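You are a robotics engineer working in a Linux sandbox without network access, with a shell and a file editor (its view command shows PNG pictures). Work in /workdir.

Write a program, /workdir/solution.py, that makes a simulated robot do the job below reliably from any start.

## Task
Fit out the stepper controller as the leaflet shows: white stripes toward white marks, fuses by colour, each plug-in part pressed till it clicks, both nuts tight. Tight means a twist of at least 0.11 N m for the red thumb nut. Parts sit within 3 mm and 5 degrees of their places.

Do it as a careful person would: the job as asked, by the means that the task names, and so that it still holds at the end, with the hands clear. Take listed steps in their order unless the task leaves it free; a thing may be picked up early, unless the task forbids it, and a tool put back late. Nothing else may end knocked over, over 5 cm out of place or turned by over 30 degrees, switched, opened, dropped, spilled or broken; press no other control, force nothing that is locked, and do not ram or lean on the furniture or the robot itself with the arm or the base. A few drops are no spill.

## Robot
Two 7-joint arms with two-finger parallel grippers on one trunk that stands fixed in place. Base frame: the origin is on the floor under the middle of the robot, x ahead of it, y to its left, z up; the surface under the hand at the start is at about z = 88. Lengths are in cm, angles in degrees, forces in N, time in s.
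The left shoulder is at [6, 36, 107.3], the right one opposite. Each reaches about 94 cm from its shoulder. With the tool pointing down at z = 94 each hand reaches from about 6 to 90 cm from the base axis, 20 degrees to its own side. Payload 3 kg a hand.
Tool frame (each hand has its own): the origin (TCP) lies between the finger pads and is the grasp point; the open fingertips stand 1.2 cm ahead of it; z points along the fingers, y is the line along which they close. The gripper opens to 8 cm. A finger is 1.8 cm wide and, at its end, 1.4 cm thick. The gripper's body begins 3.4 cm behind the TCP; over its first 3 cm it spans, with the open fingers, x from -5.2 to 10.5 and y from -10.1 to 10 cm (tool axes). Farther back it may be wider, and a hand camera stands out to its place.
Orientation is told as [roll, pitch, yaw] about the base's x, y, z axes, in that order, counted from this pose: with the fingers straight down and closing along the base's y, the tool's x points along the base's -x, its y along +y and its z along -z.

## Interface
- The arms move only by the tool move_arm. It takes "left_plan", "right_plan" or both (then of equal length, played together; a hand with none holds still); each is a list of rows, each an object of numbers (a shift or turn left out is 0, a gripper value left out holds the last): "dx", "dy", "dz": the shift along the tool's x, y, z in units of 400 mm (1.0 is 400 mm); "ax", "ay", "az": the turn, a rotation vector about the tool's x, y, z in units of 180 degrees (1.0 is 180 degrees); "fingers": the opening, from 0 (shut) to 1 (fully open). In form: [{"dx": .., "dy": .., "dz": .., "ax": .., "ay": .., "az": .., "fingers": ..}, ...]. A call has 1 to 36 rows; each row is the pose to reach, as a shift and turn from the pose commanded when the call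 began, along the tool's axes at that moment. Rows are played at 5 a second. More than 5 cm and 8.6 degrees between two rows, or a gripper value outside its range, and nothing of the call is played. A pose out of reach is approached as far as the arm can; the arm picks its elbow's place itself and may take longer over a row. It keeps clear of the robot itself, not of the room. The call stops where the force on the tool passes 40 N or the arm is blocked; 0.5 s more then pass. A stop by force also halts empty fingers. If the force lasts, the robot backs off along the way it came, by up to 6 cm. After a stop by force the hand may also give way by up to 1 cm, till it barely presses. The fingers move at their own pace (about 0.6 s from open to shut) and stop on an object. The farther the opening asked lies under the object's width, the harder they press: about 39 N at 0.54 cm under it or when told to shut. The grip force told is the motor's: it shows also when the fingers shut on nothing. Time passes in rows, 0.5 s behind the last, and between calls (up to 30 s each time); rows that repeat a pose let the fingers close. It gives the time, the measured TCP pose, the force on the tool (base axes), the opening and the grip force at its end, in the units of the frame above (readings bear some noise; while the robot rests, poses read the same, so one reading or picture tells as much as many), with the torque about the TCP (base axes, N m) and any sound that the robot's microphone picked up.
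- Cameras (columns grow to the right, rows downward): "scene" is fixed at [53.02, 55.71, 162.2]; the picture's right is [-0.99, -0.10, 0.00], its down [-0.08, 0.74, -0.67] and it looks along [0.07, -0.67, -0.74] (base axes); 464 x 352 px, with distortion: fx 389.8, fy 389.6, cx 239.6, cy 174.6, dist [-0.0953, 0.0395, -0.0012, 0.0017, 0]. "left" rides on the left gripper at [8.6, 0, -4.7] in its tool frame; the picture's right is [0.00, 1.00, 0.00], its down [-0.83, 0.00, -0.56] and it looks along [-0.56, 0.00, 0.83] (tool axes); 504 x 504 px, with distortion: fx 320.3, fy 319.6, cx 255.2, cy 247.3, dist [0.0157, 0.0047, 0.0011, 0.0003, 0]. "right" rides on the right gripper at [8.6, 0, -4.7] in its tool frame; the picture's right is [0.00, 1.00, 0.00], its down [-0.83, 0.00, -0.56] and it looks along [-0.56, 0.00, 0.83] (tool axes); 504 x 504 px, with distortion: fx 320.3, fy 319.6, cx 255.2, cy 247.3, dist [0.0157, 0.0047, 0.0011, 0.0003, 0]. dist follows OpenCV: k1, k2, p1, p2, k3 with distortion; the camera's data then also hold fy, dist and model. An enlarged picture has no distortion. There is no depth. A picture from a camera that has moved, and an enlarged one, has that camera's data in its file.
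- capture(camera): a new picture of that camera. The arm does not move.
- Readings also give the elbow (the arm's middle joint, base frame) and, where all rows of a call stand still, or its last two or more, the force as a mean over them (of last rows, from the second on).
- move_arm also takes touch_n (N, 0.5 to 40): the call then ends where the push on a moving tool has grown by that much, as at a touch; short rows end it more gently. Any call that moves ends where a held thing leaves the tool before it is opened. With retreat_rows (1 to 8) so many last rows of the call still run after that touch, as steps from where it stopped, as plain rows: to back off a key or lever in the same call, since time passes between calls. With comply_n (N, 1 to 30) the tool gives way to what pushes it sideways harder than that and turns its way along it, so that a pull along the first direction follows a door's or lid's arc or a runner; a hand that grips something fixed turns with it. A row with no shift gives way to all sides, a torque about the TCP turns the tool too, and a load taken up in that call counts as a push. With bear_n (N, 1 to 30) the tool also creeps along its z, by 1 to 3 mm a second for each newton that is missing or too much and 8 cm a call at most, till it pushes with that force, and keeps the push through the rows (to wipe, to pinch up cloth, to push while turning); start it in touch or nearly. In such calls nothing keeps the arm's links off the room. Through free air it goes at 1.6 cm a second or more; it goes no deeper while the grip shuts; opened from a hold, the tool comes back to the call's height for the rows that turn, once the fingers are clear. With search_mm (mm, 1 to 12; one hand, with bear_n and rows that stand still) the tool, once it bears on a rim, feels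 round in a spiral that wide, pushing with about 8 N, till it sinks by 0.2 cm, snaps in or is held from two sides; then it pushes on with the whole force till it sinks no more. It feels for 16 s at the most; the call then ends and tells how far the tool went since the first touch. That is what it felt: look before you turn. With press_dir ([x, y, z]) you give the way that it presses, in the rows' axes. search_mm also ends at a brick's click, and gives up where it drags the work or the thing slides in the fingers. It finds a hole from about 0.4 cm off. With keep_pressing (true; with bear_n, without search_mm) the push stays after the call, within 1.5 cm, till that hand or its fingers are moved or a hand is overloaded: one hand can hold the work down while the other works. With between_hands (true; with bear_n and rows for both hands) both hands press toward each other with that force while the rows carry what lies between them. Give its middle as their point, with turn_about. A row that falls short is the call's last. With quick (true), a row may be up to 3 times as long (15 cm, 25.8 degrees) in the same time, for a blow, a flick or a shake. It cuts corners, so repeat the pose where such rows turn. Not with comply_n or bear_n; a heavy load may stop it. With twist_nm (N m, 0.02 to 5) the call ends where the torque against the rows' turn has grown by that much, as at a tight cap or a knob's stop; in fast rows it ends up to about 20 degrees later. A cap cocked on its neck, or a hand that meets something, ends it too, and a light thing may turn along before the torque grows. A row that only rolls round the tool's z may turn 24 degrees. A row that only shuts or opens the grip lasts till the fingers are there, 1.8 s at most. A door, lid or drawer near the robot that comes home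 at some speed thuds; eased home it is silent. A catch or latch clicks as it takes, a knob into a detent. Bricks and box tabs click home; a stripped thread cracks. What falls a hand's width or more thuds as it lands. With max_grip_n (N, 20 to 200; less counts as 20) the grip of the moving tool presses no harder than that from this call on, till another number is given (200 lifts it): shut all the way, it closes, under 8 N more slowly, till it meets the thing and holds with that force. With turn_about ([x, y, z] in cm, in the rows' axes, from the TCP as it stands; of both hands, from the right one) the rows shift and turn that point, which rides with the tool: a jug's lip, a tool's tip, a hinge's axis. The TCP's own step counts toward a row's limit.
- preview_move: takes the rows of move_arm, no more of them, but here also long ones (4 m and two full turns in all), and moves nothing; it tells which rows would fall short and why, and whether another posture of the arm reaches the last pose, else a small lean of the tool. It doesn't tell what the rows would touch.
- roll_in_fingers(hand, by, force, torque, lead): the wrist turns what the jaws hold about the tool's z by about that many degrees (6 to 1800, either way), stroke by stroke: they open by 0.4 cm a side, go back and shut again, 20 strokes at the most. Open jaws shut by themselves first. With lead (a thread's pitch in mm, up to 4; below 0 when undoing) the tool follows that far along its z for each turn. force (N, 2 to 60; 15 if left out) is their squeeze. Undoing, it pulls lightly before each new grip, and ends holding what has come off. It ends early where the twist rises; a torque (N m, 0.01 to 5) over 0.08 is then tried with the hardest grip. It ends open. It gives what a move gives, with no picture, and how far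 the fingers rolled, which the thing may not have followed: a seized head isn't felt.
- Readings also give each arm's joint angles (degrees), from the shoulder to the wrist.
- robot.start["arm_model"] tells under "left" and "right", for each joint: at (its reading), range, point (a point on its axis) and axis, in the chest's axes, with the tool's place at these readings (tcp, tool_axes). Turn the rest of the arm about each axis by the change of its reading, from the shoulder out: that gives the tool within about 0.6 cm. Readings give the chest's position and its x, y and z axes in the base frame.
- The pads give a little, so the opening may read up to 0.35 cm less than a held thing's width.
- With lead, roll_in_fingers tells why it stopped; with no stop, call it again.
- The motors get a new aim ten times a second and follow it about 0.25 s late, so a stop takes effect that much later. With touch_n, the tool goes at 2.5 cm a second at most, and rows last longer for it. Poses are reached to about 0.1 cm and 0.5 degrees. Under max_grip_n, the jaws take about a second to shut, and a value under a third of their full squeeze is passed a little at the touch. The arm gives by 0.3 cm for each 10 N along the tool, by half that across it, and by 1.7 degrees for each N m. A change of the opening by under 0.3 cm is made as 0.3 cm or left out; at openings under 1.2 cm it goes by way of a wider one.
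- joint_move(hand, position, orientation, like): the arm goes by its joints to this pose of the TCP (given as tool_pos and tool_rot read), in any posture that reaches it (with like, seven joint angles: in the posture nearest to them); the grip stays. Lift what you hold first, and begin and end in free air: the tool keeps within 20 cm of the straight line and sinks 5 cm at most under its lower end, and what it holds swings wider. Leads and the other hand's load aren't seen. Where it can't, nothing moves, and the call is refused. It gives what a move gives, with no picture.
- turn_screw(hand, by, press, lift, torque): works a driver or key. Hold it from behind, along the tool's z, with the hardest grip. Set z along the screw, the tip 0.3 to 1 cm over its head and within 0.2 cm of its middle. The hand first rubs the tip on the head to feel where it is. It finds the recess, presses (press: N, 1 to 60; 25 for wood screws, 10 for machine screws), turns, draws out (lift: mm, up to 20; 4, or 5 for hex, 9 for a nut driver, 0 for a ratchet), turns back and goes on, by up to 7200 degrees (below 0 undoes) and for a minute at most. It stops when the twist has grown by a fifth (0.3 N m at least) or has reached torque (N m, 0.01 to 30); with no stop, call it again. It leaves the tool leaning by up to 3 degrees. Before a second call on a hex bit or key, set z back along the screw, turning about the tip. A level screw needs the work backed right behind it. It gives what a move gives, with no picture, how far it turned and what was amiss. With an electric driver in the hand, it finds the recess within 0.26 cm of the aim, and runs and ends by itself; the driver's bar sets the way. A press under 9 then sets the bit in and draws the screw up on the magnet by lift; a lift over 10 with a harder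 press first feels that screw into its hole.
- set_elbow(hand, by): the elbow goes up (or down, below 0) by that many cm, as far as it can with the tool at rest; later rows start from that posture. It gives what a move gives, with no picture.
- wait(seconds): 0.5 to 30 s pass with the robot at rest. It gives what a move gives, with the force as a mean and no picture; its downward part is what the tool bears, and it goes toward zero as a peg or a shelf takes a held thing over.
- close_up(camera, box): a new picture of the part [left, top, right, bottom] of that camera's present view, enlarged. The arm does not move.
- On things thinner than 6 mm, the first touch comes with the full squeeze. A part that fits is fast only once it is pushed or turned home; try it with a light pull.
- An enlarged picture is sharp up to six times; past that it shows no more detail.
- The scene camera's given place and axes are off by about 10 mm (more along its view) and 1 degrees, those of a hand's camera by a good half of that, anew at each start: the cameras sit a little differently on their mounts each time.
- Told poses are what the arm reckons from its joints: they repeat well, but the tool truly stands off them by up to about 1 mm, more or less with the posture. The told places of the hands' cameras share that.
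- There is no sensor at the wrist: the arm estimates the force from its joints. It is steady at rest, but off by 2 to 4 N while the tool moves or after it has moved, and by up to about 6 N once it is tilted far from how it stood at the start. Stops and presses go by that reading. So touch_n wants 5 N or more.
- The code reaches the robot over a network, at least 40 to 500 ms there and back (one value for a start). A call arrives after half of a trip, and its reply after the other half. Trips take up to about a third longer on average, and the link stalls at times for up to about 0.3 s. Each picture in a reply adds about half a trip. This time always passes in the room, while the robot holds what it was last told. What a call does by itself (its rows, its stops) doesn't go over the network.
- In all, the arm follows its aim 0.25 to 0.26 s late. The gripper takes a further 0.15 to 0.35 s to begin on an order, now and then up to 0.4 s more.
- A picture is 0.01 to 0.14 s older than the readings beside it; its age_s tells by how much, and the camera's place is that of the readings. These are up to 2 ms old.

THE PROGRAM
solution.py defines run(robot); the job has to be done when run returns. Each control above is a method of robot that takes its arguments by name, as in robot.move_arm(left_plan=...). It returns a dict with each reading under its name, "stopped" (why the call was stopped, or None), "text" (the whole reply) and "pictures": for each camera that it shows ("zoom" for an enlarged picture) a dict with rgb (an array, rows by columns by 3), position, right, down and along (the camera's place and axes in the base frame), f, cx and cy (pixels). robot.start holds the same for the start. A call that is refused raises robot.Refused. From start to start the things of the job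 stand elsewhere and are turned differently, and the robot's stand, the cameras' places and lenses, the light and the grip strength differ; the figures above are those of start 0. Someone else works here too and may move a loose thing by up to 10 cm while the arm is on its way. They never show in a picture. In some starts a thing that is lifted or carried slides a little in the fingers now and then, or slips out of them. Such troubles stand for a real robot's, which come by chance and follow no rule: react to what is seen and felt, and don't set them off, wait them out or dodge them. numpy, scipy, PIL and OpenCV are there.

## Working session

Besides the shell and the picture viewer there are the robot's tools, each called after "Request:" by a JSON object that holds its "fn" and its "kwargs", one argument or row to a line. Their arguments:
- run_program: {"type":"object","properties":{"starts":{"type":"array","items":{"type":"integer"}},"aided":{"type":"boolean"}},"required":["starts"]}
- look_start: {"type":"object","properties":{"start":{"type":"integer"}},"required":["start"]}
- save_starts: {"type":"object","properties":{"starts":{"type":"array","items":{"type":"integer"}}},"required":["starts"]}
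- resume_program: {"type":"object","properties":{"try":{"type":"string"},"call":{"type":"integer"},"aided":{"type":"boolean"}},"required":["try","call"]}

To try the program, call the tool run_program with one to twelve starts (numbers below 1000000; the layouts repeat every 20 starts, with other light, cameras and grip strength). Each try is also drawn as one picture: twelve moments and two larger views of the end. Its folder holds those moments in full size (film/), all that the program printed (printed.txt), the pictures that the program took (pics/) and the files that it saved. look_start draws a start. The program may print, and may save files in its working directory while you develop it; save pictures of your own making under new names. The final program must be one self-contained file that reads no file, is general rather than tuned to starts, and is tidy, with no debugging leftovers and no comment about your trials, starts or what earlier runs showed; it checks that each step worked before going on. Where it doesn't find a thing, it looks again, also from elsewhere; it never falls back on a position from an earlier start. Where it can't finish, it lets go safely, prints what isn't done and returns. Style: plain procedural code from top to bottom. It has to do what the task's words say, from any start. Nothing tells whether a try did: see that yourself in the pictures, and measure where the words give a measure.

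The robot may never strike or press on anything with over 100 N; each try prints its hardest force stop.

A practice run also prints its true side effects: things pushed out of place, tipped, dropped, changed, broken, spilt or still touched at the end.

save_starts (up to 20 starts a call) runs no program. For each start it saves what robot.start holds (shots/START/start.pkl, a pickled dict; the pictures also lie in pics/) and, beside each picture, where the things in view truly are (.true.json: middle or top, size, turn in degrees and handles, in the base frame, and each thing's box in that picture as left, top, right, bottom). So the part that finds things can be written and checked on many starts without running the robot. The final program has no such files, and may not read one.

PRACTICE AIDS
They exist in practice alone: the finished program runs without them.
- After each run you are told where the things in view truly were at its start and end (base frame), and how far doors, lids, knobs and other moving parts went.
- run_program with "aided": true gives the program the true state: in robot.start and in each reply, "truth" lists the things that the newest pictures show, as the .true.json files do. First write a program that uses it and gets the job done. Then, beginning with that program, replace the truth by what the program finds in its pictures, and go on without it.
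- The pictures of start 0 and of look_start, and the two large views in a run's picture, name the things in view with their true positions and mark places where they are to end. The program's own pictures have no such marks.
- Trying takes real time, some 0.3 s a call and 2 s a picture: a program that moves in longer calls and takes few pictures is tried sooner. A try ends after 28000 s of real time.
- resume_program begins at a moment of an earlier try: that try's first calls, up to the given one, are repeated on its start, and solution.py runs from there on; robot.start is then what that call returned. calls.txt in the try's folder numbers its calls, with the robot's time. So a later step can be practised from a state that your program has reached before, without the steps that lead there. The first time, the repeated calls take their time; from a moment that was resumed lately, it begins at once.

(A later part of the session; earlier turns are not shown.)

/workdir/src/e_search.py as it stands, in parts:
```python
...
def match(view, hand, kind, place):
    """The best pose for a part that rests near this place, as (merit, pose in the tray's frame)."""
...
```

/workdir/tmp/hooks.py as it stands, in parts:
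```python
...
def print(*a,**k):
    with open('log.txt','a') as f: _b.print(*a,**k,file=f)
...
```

Request:
{"fn": "run_program", "kwargs": {
  "starts": [60,61,62,63,64,65,66,67]
}}

```text
start 60: the program ran to its end; ended at 2266 s after 697 calls; force stops 0; side effects: none; picture: runs/022_start60/film.png
truly, at the start (base frame, cm): controller base middle [62.9, -2.1, 94.6], turned -92.0 degrees; white pillar middle [68.5, 20.3, 91.9], turned -92.0 degrees; white pillar middle [67.0, -24.9, 91.9], turned -92.0 degrees; fan bridge middle [73.9, -2.5, 91.9], turned -92.0 degrees; purple motor driver middle [58.6, 11.4, 91.4], turned -92.0 degrees; green terminal block middle [63.2, 11.3, 91.4], turned -92.0 degrees; purple motor driver middle [58.7, 16.0, 91.4], turned -2.0 degrees; green terminal block middle [63.3, 15.9, 91.4], turned -92.0 degrees; purple motor driver middle [58.9, 20.6, 91.4], turned -92.0 degrees; green terminal block middle [63.5, 20.5, 91.4], turned -2.0 degrees; purple motor driver middle [59.0, 25.2, 91.4], turned 178.0 degrees; green terminal block middle [63.6, 25.0, 91.4], turned -92.0 degrees; red fuse middle [57.5, -20.0, 91.4], turned -92.0 degrees; blue fuse middle [57.3, -24.6, 91.4], turned -92.0 degrees; yellow fuse middle [57.6, -15.4, 91.4], turned -92.0 degrees; orange relay middle [62.2, -15.5, 91.5], turned -92.0 degrees
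truly, at the end (base frame, cm): controller base middle [62.8, -2.0, 94.6], turned -92.0 degrees; white pillar middle [63.2, 6.0, 95.7], turned -91.0 degrees; white pillar middle [62.8, -10.0, 95.7], turned -91.0 degrees; fan bridge middle [63.0, -2.1, 97.9], turned -92.0 degrees; purple motor driver middle [62.8, -7.1, 95.3], turned -92.0 degrees; green terminal block middle [66.9, -7.2, 95.3], turned -92.0 degrees; purple motor driver middle [62.9, -3.7, 95.3], turned -92.0 degrees; green terminal block middle [67.0, -3.8, 95.3], turned -92.0 degrees; purple motor driver middle [63.0, -0.3, 95.3], turned -92.0 degrees; green terminal block middle [67.1, -0.4, 95.3], turned -92.0 degrees; purple motor driver middle [63.1, 3.1, 95.3], turned -92.0 degrees; green terminal block middle [67.2, 3.0, 95.3], turned -92.0 degrees; red fuse middle [59.0, 5.5, 95.3], turned -92.0 degrees; blue fuse middle [58.9, 2.5, 95.3], turned -92.0 degrees; yellow fuse middle [58.8, -0.5, 95.3], turned -92.0 degrees; orange relay middle [60.8, -6.8, 95.5], turned -94.0 degrees

start 61: the program ran to its end; ended at 7272 s after 1011 calls; force stops 16, the hardest at 42 N; side effects: none; picture: runs/022_start61/film.png
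truly, at the start (base frame, cm): controller base middle [69.1, -0.9, 94.6], turned -89.0 degrees; white pillar middle [73.6, 21.8, 91.9], turned -89.0 degrees; white pillar middle [74.4, -23.4, 91.9], turned -89.0 degrees; fan bridge middle [80.1, -0.7, 91.9], turned -89.0 degrees; purple motor driver middle [64.1, 12.4, 91.4], turned -89.0 degrees; green terminal block middle [68.7, 12.5, 91.4], turned -89.0 degrees; purple motor driver middle [64.0, 17.0, 91.4], turned 1.0 degrees; green terminal block middle [68.6, 17.1, 91.4], turned -89.0 degrees; purple motor driver middle [63.9, 21.6, 91.4], turned -89.0 degrees; green terminal block middle [68.5, 21.7, 91.4], turned 1.0 degrees; purple motor driver middle [63.8, 26.2, 91.4], turned -179.0 degrees; green terminal block middle [68.4, 26.3, 91.4], turned -89.0 degrees; red fuse middle [64.6, -18.9, 91.4], turned -89.0 degrees; blue fuse middle [64.7, -23.5, 91.4], turned -89.0 degrees; yellow fuse middle [64.5, -14.3, 91.4], turned -89.0 degrees; orange relay middle [69.1, -14.3, 91.5], turned -89.0 degrees
truly, at the end (base frame, cm): controller base middle [68.6, -0.5, 94.6], turned -88.0 degrees; white pillar middle [68.5, 7.4, 95.7], turned -88.0 degrees; white pillar middle [69.1, -8.5, 95.7], turned -88.0 degrees; fan bridge middle [68.8, -0.5, 97.9], turned -88.0 degrees; purple motor driver middle [69.0, -5.6, 95.3], turned -88.0 degrees; green terminal block middle [72.9, -2.1, 95.3], turned -88.0 degrees; purple motor driver middle [68.8, -2.2, 95.3], turned -88.0 degrees; green terminal block middle [73.1, -5.5, 95.3], turned -88.0 degrees; purple motor driver middle [68.1, 2.4, 95.4], turned 92.0 degrees; green terminal block middle [68.6, 24.3, 91.0], turned -5.0 degrees; purple motor driver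 middle [68.6, 4.6, 95.3], turned -88.0 degrees; green terminal block middle [72.7, 4.7, 95.3], turned -88.0 degrees; red fuse middle [64.3, 6.7, 95.3], turned -87.0 degrees; blue fuse middle [64.4, 3.7, 95.3], turned -88.0 degrees; yellow fuse middle [64.5, 0.7, 95.3], turned -88.0 degrees; orange relay middle [64.6, -2.5, 95.4], turned -88.0 degrees

start 62: the program ran to its end; ended at 1462 s after 513 calls; force stops 0; side effects: none; picture: runs/022_start62/film.png
truly, at the start (base frame, cm): controller base middle [62.4, 2.0, 94.6], turned -86.0 degrees; white pillar middle [65.8, 24.9, 91.9], turned -86.0 degrees; white pillar middle [68.7, -20.2, 91.9], turned -86.0 degrees; fan bridge middle [73.4, 2.7, 91.9], turned -86.0 degrees; purple motor driver middle [56.8, 15.1, 91.4], turned -86.0 degrees; green terminal block middle [61.4, 15.4, 91.4], turned -86.0 degrees; purple motor driver middle [56.5, 19.7, 91.4], turned 4.0 degrees; green terminal block middle [61.1, 20.0, 91.4], turned -86.0 degrees; purple motor driver middle [56.2, 24.3, 91.4], turned -86.0 degrees; green terminal block middle [60.8, 24.6, 91.4], turned 4.0 degrees; purple motor driver middle [55.9, 28.9, 91.4], turned -176.0 degrees; green terminal block middle [60.5, 29.2, 91.4], turned -86.0 degrees; red fuse middle [58.8, -16.2, 91.4], turned -86.0 degrees; blue fuse middle [59.1, -20.8, 91.4], turned -86.0 degrees; yellow fuse middle [58.5, -11.6, 91.4], turned -86.0 degrees; orange relay middle [63.1, -11.3, 91.5], turned -86.0 degrees
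truly, at the end (base frame, cm): controller base middle [62.4, 2.1, 94.6], turned -86.0 degrees; white pillar middle [62.0, 10.1, 95.7], turned -86.0 degrees; white pillar middle [63.1, -5.9, 95.7], turned -86.0 degrees; fan bridge middle [62.5, 2.1, 97.9], turned -86.0 degrees; purple motor driver middle [62.9, -3.0, 95.3], turned -86.0 degrees; green terminal block middle [67.0, -2.7, 95.3], turned -86.0 degrees; purple motor driver middle [62.7, 0.4, 95.3], turned -86.0 degrees; green terminal block middle [66.8, 0.7, 95.3], turned -86.0 degrees; purple motor driver middle [62.5, 3.8, 95.3], turned -86.0 degrees; green terminal block middle [66.5, 4.1, 95.3], turned -86.0 degrees; purple motor driver middle [62.2, 7.2, 95.3], turned -86.0 degrees; green terminal block middle [66.3, 7.5, 95.3], turned -87.0 degrees; red fuse middle [57.9, 9.2, 95.3], turned -87.0 degrees; blue fuse middle [58.1, 6.2, 95.3], turned -86.0 degrees; yellow fuse middle [58.3, 3.2, 95.3], turned -86.0 degrees; orange relay middle [58.5, 0.0, 95.4], turned -86.0 degrees

start 63: the program ran to its end; ended at 2343 s after 438 calls; force stops 1, the hardest at 40 N; side effects: controller driver3 on the floor; picture: runs/022_start63/film.png
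truly, at the start (base frame, cm): controller base middle [62.7, 5.2, 94.6], turned -88.0 degrees; white pillar middle [66.7, 28.0, 91.9], turned -88.0 degrees; white pillar middle [68.4, -17.2, 91.9], turned -88.0 degrees; fan bridge middle [73.7, 5.7, 91.9], turned -88.0 degrees; purple motor driver middle [57.4, 18.5, 91.4], turned -88.0 degrees; green terminal block middle [62.0, 18.6, 91.4], turned -88.0 degrees; purple motor driver middle [57.2, 23.1, 91.4], turned 2.0 degrees; green terminal block middle [61.8, 23.2, 91.4], turned -88.0 degrees; purple motor driver middle [57.0, 27.7, 91.4], turned -88.0 degrees; green terminal block middle [61.6, 27.8, 91.4], turned 2.0 degrees; purple motor driver middle [56.9, 32.3, 91.4], turned -178.0 degrees; green terminal block middle [61.5, 32.4, 91.4], turned -88.0 degrees; red fuse middle [58.5, -12.9, 91.4], turned -88.0 degrees; blue fuse middle [58.7, -17.5, 91.4], turned -88.0 degrees; yellow fuse middle [58.4, -8.3, 91.4], turned -88.0 degrees; orange relay middle [63.0, -8.2, 91.5], turned -88.0 degrees
truly, at the end (base frame, cm): controller base middle [62.6, 5.3, 94.6], turned -87.0 degrees; white pillar middle [62.5, 13.3, 95.7], turned -88.0 degrees; white pillar middle [63.2, -2.7, 95.7], turned -87.0 degrees; fan bridge middle [62.8, 5.3, 97.9], turned -87.0 degrees; purple motor driver middle [63.0, 0.2, 95.3], turned -87.0 degrees; green terminal block middle [67.1, 0.4, 95.3], turned -88.0 degrees; purple motor driver middle [62.9, 3.6, 95.3], turned -88.0 degrees; green terminal block middle [67.0, 3.8, 95.3], turned -87.0 degrees; purple motor driver middle [62.7, 7.0, 95.3], turned -88.0 degrees; green terminal block middle [64.9, 11.3, 94.8], turned -105.0 degrees; purple motor driver middle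 [44.5, 21.2, 0.7], turned -7.0 degrees; green terminal block middle [66.4, 10.7, 95.7], turned 3.0 degrees; red fuse middle [58.3, 12.5, 95.3], turned -88.0 degrees; blue fuse middle [58.4, 9.5, 95.3], turned -87.0 degrees; yellow fuse middle [58.5, 6.5, 95.3], turned -88.0 degrees; orange relay middle [58.7, 3.3, 95.4], turned -88.0 degrees

start 64: the program ran to its end; ended at 12495 s after 1484 calls; force stops 11, the hardest at 42 N; side effects: none; picture: runs/022_start64/film.png
truly, at the start (base frame, cm): controller base middle [68.8, 0.2, 94.6], turned -90.0 degrees; white pillar middle [73.9, 22.7, 91.9], turned -90.0 degrees; white pillar middle [73.5, -22.5, 91.9], turned -90.0 degrees; fan bridge middle [79.8, 0.1, 91.9], turned -90.0 degrees; purple motor driver middle [64.1, 13.6, 91.4], turned -90.0 degrees; green terminal block middle [68.7, 13.6, 91.4], turned -90.0 degrees; purple motor driver middle [64.2, 18.2, 91.4], turned 0.0 degrees; green terminal block middle [68.8, 18.2, 91.4], turned -90.0 degrees; purple motor driver middle [64.2, 22.8, 91.4], turned -90.0 degrees; green terminal block middle [68.8, 22.8, 91.4], turned 0.0 degrees; purple motor driver middle [64.2, 27.4, 91.4], turned 180.0 degrees; green terminal block middle [68.8, 27.4, 91.4], turned -90.0 degrees; red fuse middle [63.9, -17.8, 91.4], turned -90.0 degrees; blue fuse middle [63.8, -22.4, 91.4], turned -90.0 degrees; yellow fuse middle [63.9, -13.2, 91.4], turned -90.0 degrees; orange relay middle [68.5, -13.2, 91.5], turned -90.0 degrees
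truly, at the end (base frame, cm): controller base middle [70.3, -3.3, 94.6], turned -102.0 degrees; white pillar middle [73.9, 22.7, 91.9], turned -90.0 degrees; white pillar middle [73.6, -22.4, 91.9], turned -134.0 degrees; fan bridge middle [80.0, 0.0, 91.9], turned -92.0 degrees; purple motor driver middle [68.5, -9.7, 95.2], turned 78.0 degrees; green terminal block middle [73.5, -9.2, 95.3], turned -101.0 degrees; purple motor driver middle [68.6, 1.3, 95.0], turned 168.0 degrees; green terminal block middle [74.2, -5.9, 95.3], turned -102.0 degrees; purple motor driver middle [70.9, -1.7, 95.3], turned -101.0 degrees; green terminal block middle [74.9, -2.5, 95.3], turned -102.0 degrees; purple motor driver middle [71.6, 1.6, 95.3], turned -101.0 degrees; green terminal block middle [75.6, 0.8, 95.3], turned -102.0 degrees; red fuse middle [65.2, -17.2, 91.0], turned -4.0 degrees; blue fuse middle [62.7, -24.4, 90.7], turned 97.0 degrees; yellow fuse middle [66.7, -1.1, 95.3], turned -104.0 degrees; orange relay middle [68.3, -13.9, 91.5], turned -102.0 degrees

start 65: the program ran to its end; ended at 1607 s after 544 calls; force stops 5, the hardest at 40 N; side effects: controller knob on the floor; picture: runs/022_start65/film.png
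truly, at the start (base frame, cm): controller base middle [66.5, 2.0, 94.6], turned -90.0 degrees; white pillar middle [71.6, 24.6, 91.9], turned -90.0 degrees; white pillar middle [71.2, -20.6, 91.9], turned -90.0 degrees; fan bridge middle [77.5, 2.0, 91.9], turned -90.0 degrees; purple motor driver middle [61.8, 15.5, 91.4], turned -90.0 degrees; green terminal block middle [66.4, 15.4, 91.4], turned -90.0 degrees; purple motor driver middle [61.9, 20.1, 91.4], turned 0.0 degrees; green terminal block middle [66.5, 20.0, 91.4], turned -90.0 degrees; purple motor driver middle [61.9, 24.7, 91.4], turned -90.0 degrees; green terminal block middle [66.5, 24.6, 91.4], turned 0.0 degrees; purple motor driver middle [62.0, 29.3, 91.4], turned 180.0 degrees; green terminal block middle [66.6, 29.2, 91.4], turned -90.0 degrees; red fuse middle [61.6, -15.9, 91.4], turned -90.0 degrees; blue fuse middle [61.6, -20.5, 91.4], turned -90.0 degrees; yellow fuse middle [61.6, -11.3, 91.4], turned -90.0 degrees; orange relay middle [66.2, -11.4, 91.5], turned -90.0 degrees
truly, at the end (base frame, cm): controller base middle [66.5, 2.0, 94.6], turned -91.0 degrees; white pillar middle [66.8, 10.0, 95.7], turned -91.0 degrees; white pillar middle [66.7, -6.0, 95.7], turned -90.0 degrees; fan bridge middle [66.7, 2.0, 97.9], turned -90.0 degrees; purple motor driver middle [66.7, -3.1, 95.3], turned -91.0 degrees; green terminal block middle [70.8, -3.1, 95.3], turned -90.0 degrees; purple motor driver middle [66.7, 0.3, 95.3], turned -91.0 degrees; green terminal block middle [70.8, 0.3, 95.3], turned -91.0 degrees; purple motor driver middle [66.7, 3.7, 95.3], turned -93.0 degrees; green terminal block middle [69.5, 5.4, 95.3], turned 0.0 degrees; purple motor driver middle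 [66.8, 7.1, 95.3], turned -90.0 degrees; green terminal block middle [70.9, 7.1, 95.3], turned -91.0 degrees; red fuse middle [62.6, 9.5, 95.3], turned -91.0 degrees; orange relay middle [62.5, 0.2, 95.4], turned -91.0 degrees; orange relay middle [62.5, -3.0, 95.4], turned -91.0 degrees; processor module middle [70.4, 10.0, 95.1], turned -90.0 degrees

start 66: the program ran to its end; ended at 1743 s after 521 calls; force stops 1, the hardest at 40 N; side effects: none; picture: runs/022_start66/film.png
truly, at the start (base frame, cm): controller base middle [69.2, -12.0, 94.6], turned -91.0 degrees; white pillar middle [74.3, 10.5, 91.9], turned -91.0 degrees; white pillar middle [73.8, -34.7, 91.9], turned -91.0 degrees; fan bridge middle [80.2, -12.1, 91.9], turned -91.0 degrees; purple motor driver middle [64.5, 1.5, 91.4], turned -91.0 degrees; green terminal block middle [69.1, 1.4, 91.4], turned -91.0 degrees; purple motor driver middle [64.6, 6.1, 91.4], turned -1.0 degrees; green terminal block middle [69.2, 6.0, 91.4], turned -91.0 degrees; purple motor driver middle [64.7, 10.7, 91.4], turned -91.0 degrees; green terminal block middle [69.3, 10.6, 91.4], turned -1.0 degrees; purple motor driver middle [64.7, 15.3, 91.4], turned 179.0 degrees; green terminal block middle [69.3, 15.2, 91.4], turned -91.0 degrees; red fuse middle [64.2, -29.9, 91.4], turned -91.0 degrees; blue fuse middle [64.1, -34.5, 91.4], turned -91.0 degrees; yellow fuse middle [64.2, -25.3, 91.4], turned -91.0 degrees; orange relay middle [68.8, -25.4, 91.5], turned -91.0 degrees
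truly, at the end (base frame, cm): controller base middle [67.7, -12.2, 94.6], turned -92.0 degrees; white pillar middle [68.3, -4.2, 95.7], turned -94.0 degrees; white pillar middle [67.6, -20.1, 95.7], turned -92.0 degrees; fan bridge middle [67.9, -12.2, 97.9], turned -92.0 degrees; purple motor driver middle [67.7, -17.3, 95.3], turned -92.0 degrees; green terminal block middle [71.8, -17.4, 95.3], turned -92.0 degrees; purple motor driver middle [67.9, -13.9, 95.3], turned -92.0 degrees; green terminal block middle [71.9, -14.0, 95.3], turned -92.0 degrees; purple motor driver middle [68.0, -10.5, 95.3], turned -92.0 degrees; green terminal block middle [70.3, -9.3, 94.8], turned -163.0 degrees; purple motor driver middle [68.1, -7.1, 95.3], turned -92.0 degrees; green terminal block middle [72.2, -7.2, 95.3], turned -92.0 degrees; red fuse middle [64.0, -4.6, 95.3], turned -92.0 degrees; blue fuse middle [63.9, -7.6, 95.3], turned -93.0 degrees; yellow fuse middle [63.8, -10.7, 95.3], turned -93.0 degrees; orange relay middle [63.6, -13.8, 95.4], turned -92.0 degrees

start 67: the program ran to its end; ended at 2061 s after 530 calls; force stops 0; side effects: none; picture: runs/022_start67/film.png
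truly, at the start (base frame, cm): controller base middle [63.3, -9.0, 94.6], turned -90.0 degrees; white pillar middle [68.3, 13.6, 91.9], turned -90.0 degrees; white pillar middle [68.1, -31.6, 91.9], turned -90.0 degrees; fan bridge middle [74.3, -9.0, 91.9], turned -90.0 degrees; purple motor driver middle [58.6, 4.4, 91.4], turned -90.0 degrees; green terminal block middle [63.2, 4.4, 91.4], turned -90.0 degrees; purple motor driver middle [58.6, 9.0, 91.4], turned 0.0 degrees; green terminal block middle [63.2, 9.0, 91.4], turned -90.0 degrees; purple motor driver middle [58.7, 13.6, 91.4], turned -90.0 degrees; green terminal block middle [63.3, 13.6, 91.4], turned 0.0 degrees; purple motor driver middle [58.7, 18.2, 91.4], turned 180.0 degrees; green terminal block middle [63.3, 18.2, 91.4], turned -90.0 degrees; red fuse middle [58.4, -27.0, 91.4], turned -90.0 degrees; blue fuse middle [58.4, -31.6, 91.4], turned -90.0 degrees; yellow fuse middle [58.5, -22.4, 91.4], turned -90.0 degrees; orange relay middle [63.1, -22.4, 91.5], turned -90.0 degrees
truly, at the end (base frame, cm): controller base middle [63.1, -9.1, 94.6], turned -89.0 degrees; white pillar middle [63.1, -1.1, 95.7], turned -90.0 degrees; white pillar middle [63.4, -17.1, 95.7], turned -89.0 degrees; fan bridge middle [63.3, -9.0, 97.9], turned -89.0 degrees; purple motor driver middle [63.3, -14.2, 95.3], turned -89.0 degrees; green terminal block middle [67.4, -14.1, 95.3], turned -89.0 degrees; purple motor driver middle [63.2, -4.0, 95.3], turned -89.0 degrees; green terminal block middle [67.4, -10.7, 95.3], turned -89.0 degrees; purple motor driver middle [63.3, -10.8, 95.3], turned -90.0 degrees; green terminal block middle [67.4, -7.3, 95.3], turned -89.0 degrees; purple motor driver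 middle [63.3, -7.4, 95.3], turned -89.0 degrees; green terminal block middle [80.0, 7.3, 88.6], turned 40.0 degrees; red fuse middle [60.5, -1.5, 94.5], turned 2.0 degrees; blue fuse middle [59.0, -4.7, 95.3], turned -89.0 degrees; yellow fuse middle [59.1, -7.7, 95.3], turned -90.0 degrees; orange relay middle [59.1, -10.9, 95.4], turned -89.0 degrees
```

```bash
cd /workdir; cat > tmp/blk.py <<'EOF'
import sys,re,glob
# print the log blocks that have a DROP / SLIP / trouble
lim=int(sys.argv[1])
for d in sorted(sum([glob.glob('/workdir/runs/'+a+'*') for a in sys.argv[2:]],[])):
    t=open(d+'/log.txt').read(); print('####',d.split('/')[-1])
    for blk in t.split('== ')[1:]:
        if not re.search('DROP|SLIP|Trying|Not done|Traceback',blk): continue
        out=[]
        for l in blk.split('\n'):
            l=re.sub(r'(\[v\d+\] )+(\[v\d+\])',r'..\2',l)
            if l.startswith('    c'):
                m=re.match(r'\s+(c\d+) (\w+) (\w)(.*?) \[(.*?)\].*?F \[(.*?)\].*w ([\d.]+) \|(.*)',l)
                if not m[8].strip() or 'snap' in m[8] and 'stopped' not in m[8]: 
                    out.append(('!' if 'snap' in m[8] else '.')); continue
                out.append(f' <{m[1]}{m[4]} [{" ".join(m[5].split())}] {m[8].strip()[:70]}>'); continue
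            l=re.sub(r'hold \([^)]*\)(t\d+)? ','',l); l=re.sub(r'held ([\d.]+) \([^)]*\) ([\d.]+) \([^)]*\)',r'held \1 \2',l)
            l=re.sub(r'(\d\.\d)\d(?=[,|])',r'\1',l); l=re.sub(r'\|([-\d]+)\.\d,([-\d]+)\.\d,([-\d]+)\.\d\)',r'|\1,\2,\3)',l)
            out.append('\n  '+l.strip())
        s=''.join(out); print('==',s[:lim].strip()+(' ...' if len(s)>lim else ''))
EOF
python3 tmp/blk.py 1800 022_start60 022_start62 022_start63
```

```text
#### 022_start60
== terminal block [-1.7  4.4] call 72 t=681
  plan left g 2 w1.15 from (-22.6,-0.1,-3.7|0,0,90) L0 to (-1.7,4.4,0.1|0,0,-0) L0
  [v030] m terminal block 0.81 (-22.6,-0.2,-3.7|-0,-0,90)
  DROP terminal block 0.46 [-14.27   1.64   3.8 ] []
  Trying again: the left hand did not get the terminal block to where it was sent
  ..[v033] m terminal block 0.66 (-13.8,1.7,-3.7|0,0,53)
  plan left g 2 w1.15 from (-13.8,1.7,-3.7|0,0,53) L5 to (-1.7,4.4,0.1|0,0,-0) L5
  [v034] m terminal block 0.79 (-13.8,1.7,-3.7|0,0,53)
  [v035] held 0.45 0.44  board 0.58 (0.0,0.0,-0.0|0,0,0).!
== driver [5.1 0.3] call 139 t=959
  plan left g 2 w1.40 from (-13.4,-4.7,-3.7|-0,-0,0) L0 to (5.0,0.3,0.1|0,0,0) L0
  [v042] m driver 0.73 (-13.4,-4.7,-3.7|0,0,-0)
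  DROP driver 0.78 [ 2.25 -0.32  3.7 ] []
  Trying again: the left hand did not get the driver to where it was sent
  [v043] held 0.05 0.39 SLID     c152 move l bear_n=5 [-13.22  -4.68  -0.83] h=-3.27 F [-0.8, -0.5, 5.5] Tz 0.02 w 1.27 |
  plan left g 2 w1.40 from (-13.4,-4.7,-3.7|-0,-0,0) L0 to (5.0,0.3,0.1|0,0,0) L0
  [v044] m driver 0.74 (-14.0,-4.8,-3.7|0,-0,0)
  [v045] held 0.76 0.69  board 0.67 (-0.0,-0.0,-0.0|0,-0,0).!
== relay [ 1.8 -3.9] call 251 t=1474
  plan right g 2 w1.95 from (13.4,0.0,-3.7|0,0,-0) L5 to (1.7,-4.0,0.1|0,0,0) L5
  [v058] m relay 0.85 (13.4,-0.0,-3.7|-0,0,0)
  DROP relay 0.78 [ 4.42 -3.18  5.18] []
  Trying again: the right hand did not get the relay to where it was sent
  ..[v061] m relay 0.27 (4.7,-2.0,0.0|-0,-0,-2)
  ..[v071] m relay 0.17 (4.6,-1.8,0.0|-0,-0,13)
  [v072] m relay 0.20 (4.8,-1.8,-0.0|0,0,-3)
  m relay 0.19 (-5.3,-11.3,-6.1|0,0,91)
  m relay 0.18 (2.7,-9.7,-5.3|63,65,-72)t83
  m relay 0.21 (0.3,-11.1,-4.0|125,-120,8)t172
  ..[v075] m relay 0.39 (-5.8,-12.9,-5.3|-76,74,68)t98
  m relay 0.23 (-8.6,-11.7,-6.1|0,0,92)
  m relay 0.23 (-15.6,-11.7,-4.0|124,-122,7)t173
  plan right g 2 w1.95 from (18.0,0.0,-3.7|-0,0,0) L0 to (1.7,-4.0,0.1|0,0,0) L0
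  [v076] m relay 0.86 (18.0,0.0,-3.7|0,0,-0)
  [v077] held 0.63 0.77  board 0.49 (-0.0,-0.1,0.0|0,0,0)..!
== relay [ 5.  -3.9] call 296 t=1739
  plan left g 0 w2.20 from (-5.8,-12.9,-5.3|-76,74,68)t98 L0 to (-23.1,-2.5,-3.0|0,90,0)t90 L8
  [v078] Trying again: the relay is not where it was seen
  ..[v081] m relay 0.28 (4.7,-2.0,-0.0|0,0,-2)
  ..[v092] m relay 0.23 (4.6,-1.9,-0.0|0,-0,14)
  m relay 0.17 (2.5,-12.3,-5.2|30,107,99)t92
  ..[v095] m relay 0.23 (-15.7,-11.6,-4.0|125,-120,9)t172
  m relay 0.34 (-8.8,-11.4,-4.0|125,-120,8)t172
  plan left g 0 w2.17 from (-8.8,-11.4,-4.0|125,-120,8)t172 L0 to (-15.0,-2.5,-1.6|0,180,0)t180 L8
  [v096] Trying again: the relay is not where it was seen
  ..[v099] m relay 0.27 (4.7,-2.0,0.0|-0,-0,-2)
  ..[v109] m relay 0.20 (4.8,-1.5,0.0|0,0,163)
  [v110] m relay 0.23 (4.6,-1.9,-0.0|0,-0,14)
  m relay 0.17 (2.7,-9.7,-5.3|61,66,-74)t83
  ..[v113] m relay 0.19 (-15.7,-12.0,-6.1|-0,0,91)
  m relay 0.21 (-10.0,-10.8,-5.3|60,63,-70)t81
  m relay 0.23 (-12.4,-13.1,-5.3|-78,75,66)t100
  ..[v116] m relay 0.26 (4.6,-1.9,-0.0|0,-0,14)
  ..[v121] m relay 0.24 (-29.5,7.0,-6.1|0,0,1)
  m relay 0.24 (-29.5,3.6,-5.1|-2,131,119)t95
  ..[v123] m relay 0.22 (-30.4,17.6,-6.1|0,0,2)
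  m relay 0.23 (-26.7,16.3,-5.4|75,66,-64)t93
  m relay 0.25 (-24.7,16.4,-5.4|77,68,-63)t96
  m relay 0.34 (-29.7,9.3,-6.1|0,0,91)
  plan left g 1 w1.55 from (-29.7,9.3,-6.1|0,0,91) L0 to (-25.5,9.5,-3.7|0,0,180) L0
  [v124] m relay 0.26 (-29.5,9.8,-5.4|128,-1,-120)t94
  Trying again: the relay is not where it was seen
  ..[v131] m relay 0.28 (4.7,-2.0,0.0|-0,0,-1)
  ..[v140] m relay 0.25 (-29.5,7.0,-6.1|-0,0,1)
  m relay 0.20 (-29.5,5.2,-6.1|0,0,0)
  ..[v142] m relay 0.21 (-30.2,17.4,-6.1|-0,-0,93)
  m relay 0.26 (-24.7,16.3,-5.4|72,62,-65)t89
  m relay 0.26 (-26.7,16.4,-5.4|76,67,-63)t95
  m relay 0.25 (-29.5,10.8,-6.1|0,0,0)
  ..[v146] m relay 0.22 (4.6,-1.9,-0.0|0,-0,14)
  [ ...
== pillar [-8.   0.3] call 631 t=4537
  plan left g 2 w1.40 from (-22.6,4.8,-3.7|0,-0,-0) L0 to (-8.1,0.1,0.0|0,0,0) L0
  [v296] m pillar 0.81 (-22.6,4.8,-3.7|-0,0,-0)
  DROP pillar 0.30 [-20.22   4.1    2.65] []
  Trying again: the left hand did not get the pillar to where it was sent
  [v297] m pillar 0.62 (-20.0,4.0,-3.7|-0,-0,-0)
  m pillar 0.50 (-27.7,-3.6,-3.0|69,72,-71)t92
  m pillar 0.25 (-23.6,-5.9,-3.0|128,-2,-124)t92
  plan left g 2 w1.40 from (-20.0,4.0,-3.7|-0,-0,-0) L0 to (-8.1,0.1,0.0|0,0,0) L0
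  [v298] m pillar 0.78 (-20.1,4.0,-3.7|-0,-0,-0)
  [v299] held 0.71 0.71  board 0.45 (-0.1,-0.1,0.0|0,0,0).
#### 022_start62
== knob [ 8.1 -3.9] call 100 t=794
  plan right g 2 w1.80 from (27.1,-4.6,-3.7|-0,0,0) L0 to (8.0,-3.9,0.7|0,0,-0) L0
  [v034] m knob 0.82 (27.2,-4.6,-3.7|0,0,0)
  DROP knob 0.26 [25.75 -4.63  1.45] []
  Trying again: the right hand did not get the knob to where it was sent
  ..[v037] m knob 0.72 (25.7,-4.6,-3.7|0,0,0)
  plan right g 2 w1.80 from (25.7,-4.6,-3.7|0,0,0) L0 to (8.0,-3.9,0.7|0,0,-0) L0
  [v038] m knob 0.80 (25.7,-4.6,-3.7|0,0,0)
  [v039] held 0.61 0.60  board 0.54 (-0.0,-0.0,-0.0|-0,-0,0).!
== module [-8.   3.9] call 126 t=883
  plan left g 2 w1.96 from (-27.1,5.2,-3.7|0,0,-0) L0 to (-8.0,3.8,0.1|0,0,0) L0
  [v040] Trying again: the module is not where it was seen
  [v041] m module 0.58 (-24.2,-0.3,-3.7|0,-0,1)
  plan left g 2 w1.96 from (-24.2,-0.3,-3.7|0,-0,1) L0 to (-8.0,3.8,0.1|0,0,0) L0
  [v042] m module 0.78 (-24.3,-0.3,-3.7|-0,0,1)
  [v043] held 0.29 0.28  board 0.40 (-0.0,-0.0,0.0|0,-0,-0)..!
== driver [1.7 0.3] call 159 t=1053
  plan left g 2 w1.40 from (-18.0,-4.8,-3.7|-0,-0,89) L0 to (1.6,0.3,0.1|0,0,0) L0
  [v046] m driver 0.70 (-18.0,-4.8,-3.7|0,-0,90)
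  DROP driver 0.24 [-16.77  -4.48   1.95] []
  Trying again: the left hand did not get the driver to where it was sent
  ..[v049] m driver 0.56 (-16.4,-4.5,-3.7|-0,-0,83)
  plan left g 2 w1.40 from (-16.4,-4.5,-3.7|-0,-0,83) L0 to (1.6,0.3,0.1|0,0,0) L0
  [v050] m driver 0.72 (-16.4,-4.5,-3.7|0,-0,83)
  [v051] held 0.75 0.78t15  board 0.56 (-0.0,0.0,-0.0|0,0,0)..!
== nut [-8.   0.3] call 325 t=1882
  plan right g 2 w1.60 from (22.5,-0.0,-3.7|-0,0,0) L0 to (-8.0,0.2,3.3|0,0,0) L0
  [v072] m nut 0.95 (22.5,-0.0,-3.7|-0,-0,0) <c334  [7.34 0.03 6.77] heard: thud>
  DROP nut 0.54 [7.28 0.06 6.8 ] ['heard: thud']
  Trying again: the right hand did not get the nut to where it was sent
  ..[v090] m nut 0.27 (-15.4,13.7,-5.6|-44,43,79)t57
  ..[v100] m nut 0.16 (31.0,1.3,-5.4|72,69,-73)t91
  ..[v105] m nut 0.24 (-21.3,13.9,-5.6|-43,45,83)t57
  m nut 0.18 (-22.8,13.9,-5.6|-41,45,80)t56
  ..[v108] m nut 0.20 (-22.5,13.9,-5.6|-42,44,80)t56
  ..[v111] m nut 0.24 (-15.7,13.6,-5.6|-44,44,81)t57
  ..[v119] m nut 0.19 (7.5,-6.2,-5.3|67,66,-71)t87
  ..[v122] m nut 0.19 (23.5,-6.4,-5.3|69,63,-69)t87
  [v123] m nut 0.18 (18.7,14.4,-5.6|-41,42,82)t54
  ..[v132] m nut 0.22 (-23.8,13.9,-5.6|-41,42,84)t54
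  m nut 0.24 (-24.8,12.0,-3.2|-41,40,80)t53
  ..[v134] m nut 0.26 (-27.6,-9.7,-5.3|-72,77,60)t99
  [v135] m nut 0.22 (-25.5,12.0,-3.2|-42,42,83)t54
  m nut 0.27 (-24.4,12.0,-3.2|-40,42,85)t53
  m nut 0.21 (-28.3,14.3,-5.6|-38,43,85)t52
  m nut 0.21 (-24.5,13.8,-5.6|-41,43,84)t54
  ..[v138]   plan right g 2 w1.60 from (27.1,-0.0,-3.7|-0,0,0) L0 to (-8.0,0.2,3.3|0,0,0) L0
  [v139] m nut 0.95 (27.2,-0.1,-3.7|-0,-0,0)
  [v140] held 0.68 0.68  board 0.50 (-0.0,-0.0,0.0|0,-0,0).
== nut [8.  0.3] call 430 t=2595
  ..[v158] m nut 0.26 (-15.5,13.8,-5.6|-42,45,81)t57
  ..[v173] m nut 0.19 (-20.7,13.9,-5.6|-45,46,79)t59
  m nut 0.20 (-22.1,13.9,-5.6|-43,43,79)t56
  m nut 0.20 (-22.4,13.9,-5.6|-42,44,81)t56
  m nut 0.21 (-20.9,12.3,-3.2|-39,43,83)t53
  ..[v176] m nut 0.20 (-22.5,14.0,-5.6|-42,46,83)t56
  m nut 0.15 (-24.2,14.2,-5.6|-40,46,79)t56
  ..[v187] m nut 0.18 (8.5,-6.2,-5.3|65,68,-71)t87
  m nut 0.18 (7.4,-6.2,-5.3|67,67,-72)t87
  m nut 0.19 (6.7,-11.8,-5.3|-71,72,62)t95
  ..[v196] m nut 0.18 (24.2,-6.4,-5.3|70,63,-69)t87
  ..[v199] m nut 0.18 (-22.5,-10.0,-5.3|-73,77,62)t99
  [v200] m nut 0.27 (-24.7,12.0,-3.2|-42,39,80)t53
  ..[v202] m nut 0.18 (-28.1,-9.7,-5.3|-73,76,60)t99
  m nut 0.22 (-25.0,-9.4,-5.3|64,59,-76)t80
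  m nut 0.23 (-30.8,-9.5,-5.3|-73,75,61)t98
  [v203] m nut 0.24 (-25.7,12.0,-3.2|-42,41,82)t53
  m nut 0.22 (-24.7,13.9,-5.6|-41,42,83)t53
  ..[v206] Not done: no nut was found
#### 022_start63
== terminal block [-1.7  4.4] call 72 t=702
  plan left g 2 w1.15 from (-22.6,-0.1,-3.7|-0,0,90) L0 to (-1.7,4.4,0.1|0,0,-0) L0
  [v030] m terminal block 0.82 (-22.6,-0.1,-3.7|-0,-0,90)
  DROP terminal block 0.75 [-5.89  3.51  6.4 ] []
  Trying again: the left hand did not get the terminal block to where it was sent
  [v031] m terminal block 0.28 (-6.7,1.9,0.5|-87,22,-28)t89
  ..[v046] m terminal block 0.52 (-6.6,1.8,0.6|-87,24,-24)t90
  Not done: no hand can bring the terminal block to its place
== terminal block [-5.1  4.4] call 102 t=1140
  plan left g 2 w1.15 from (-27.2,-0.1,-3.7|0,-0,-0) L0 to (-5.1,4.4,0.1|0,0,-0) L0
  [v047] m terminal block 0.83 (-27.2,-0.1,-3.7|-0,-0,0)
  DROP terminal block 0.90 [-6.58  4.12  4.6 ] []
  Trying again: the left hand did not get the terminal block to where it was sent
  [v048] m terminal block 0.37 (-6.5,1.5,0.5|21,110,122)t84
  Not done: no hand can bring the terminal block to its place
== driver [-5.1  0.3] call 185 t=1521
  plan left g 2 w1.40 from (-27.2,-4.7,-3.7|0,-0,-89) L0 to (-5.1,0.1,0.1|0,0,0) L0
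  [v059] m driver 0.59 (-27.1,-4.6,-3.7|-0,-0,-90) <c193  [-9.39 -0.81 7.5] heard: thud>
  DROP driver 0.75 [-9.54 -0.68  7.5 ] ['heard: thud']
  Trying again: the left hand did not get the driver to where it was sent
  ..[v079] m driver 0.16 (16.0,-0.4,-3.2|2,-68,1)t69
  ..[v103] m driver 0.18 (-7.3,-6.8,0.8|-69,74,74)t93
  ..[v106] m driver 0.16 (8.1,-6.7,0.8|-70,75,68)t95
  ..[v125] Not done: no driver was found
== pillar [-8.   0.3] call 357 t=4833
  plan left g 2 w1.40 from (-22.6,4.9,-3.7|-0,0,-0) L0 to (-8.0,0.1,0.0|0,0,0) L0
  [v138] m pillar 0.86 (-22.6,4.9,-3.7|-0,0,-0)
  DROP pillar 0.62 [-14.14   2.17   4.3 ] []
  Trying again: the left hand did not get the pillar to where it was sent
  [v139] m pillar 0.46 (-27.6,-6.5,-3.0|-66,69,71)t88
  m pillar 0.25 (-23.6,-5.8,-3.0|122,-0,-130)t87
  m pillar 0.25 (-18.4,-5.8,-3.0|123,-6,-125)t89
  plan left g 1 w1.40 from (-27.6,-6.5,-3.0|-66,69,71)t88 L2 to (-4.4,-5.5,0.0|0,0,90) L88
  [v140] m pillar 0.44 (-28.6,-4.6,-3.0|-3,91,-4)t91
  Trying again: the pillar has moved
  plan left g 1 w1.40 from (-25.6,-4.6,-3.0|-125,-0,127)t89 L1 to (-4.4,-5.5,0.0|0,0,90) L89
  [v141] m pillar 0.38 (-28.9,-5.6,-3.0|1,91,1)t91
  Trying again: the pillar has moved
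  plan left g 1 w1.40 from (-25.9,-5.6,-3.1|-125,-1,127)t89 L1 to (-4.4,-5.5,0.0|0,0,90) L89
  [v142] m pillar 0.34 (-28.9,-5.7,-3.0|2,85,3)t85
  Trying again: the pillar was not between the fingers as it should be
  [v143] m pillar 0.25 (-21.5,-5.8,-3.0|128,-1,-125)t91
  m pillar 0.26 (-24.2,-5.8,-3.0|128,-1,-125)t91
  [v144] m pillar 0.29 (-27.7,8.7,-3.0|-67,66,68)t87
  m pillar 0.31 (-26.2,13.5,-5.4|-128,1,123)t92
  m pillar 0.25 (-27.7,4.5,-3.1|-73,69,67)t93
  [v145] m pillar 0.71 (-14.2,2.2,-3.7|0,-0,-0)
  m pillar 0.32 (-10.8,-3.3,-3.0|71,69,-66)t92
  m pillar 0.23 (-15.4,-5.8,-3.0|-1,88,-2)t88
  plan left g 2 w1.40 from (-14.2,2.2,-3.7|0,-0,-0) L0 to (-8.0,0.1,0.0|0,0,0) L0
  [v146] m pillar 0.87 (-14.2,2.2,-3.7|-0,0,-0)
  [v147] held 0.69 0.69  board 0.35 (-0.0,-0.0,0.0|0,-0,0).
```

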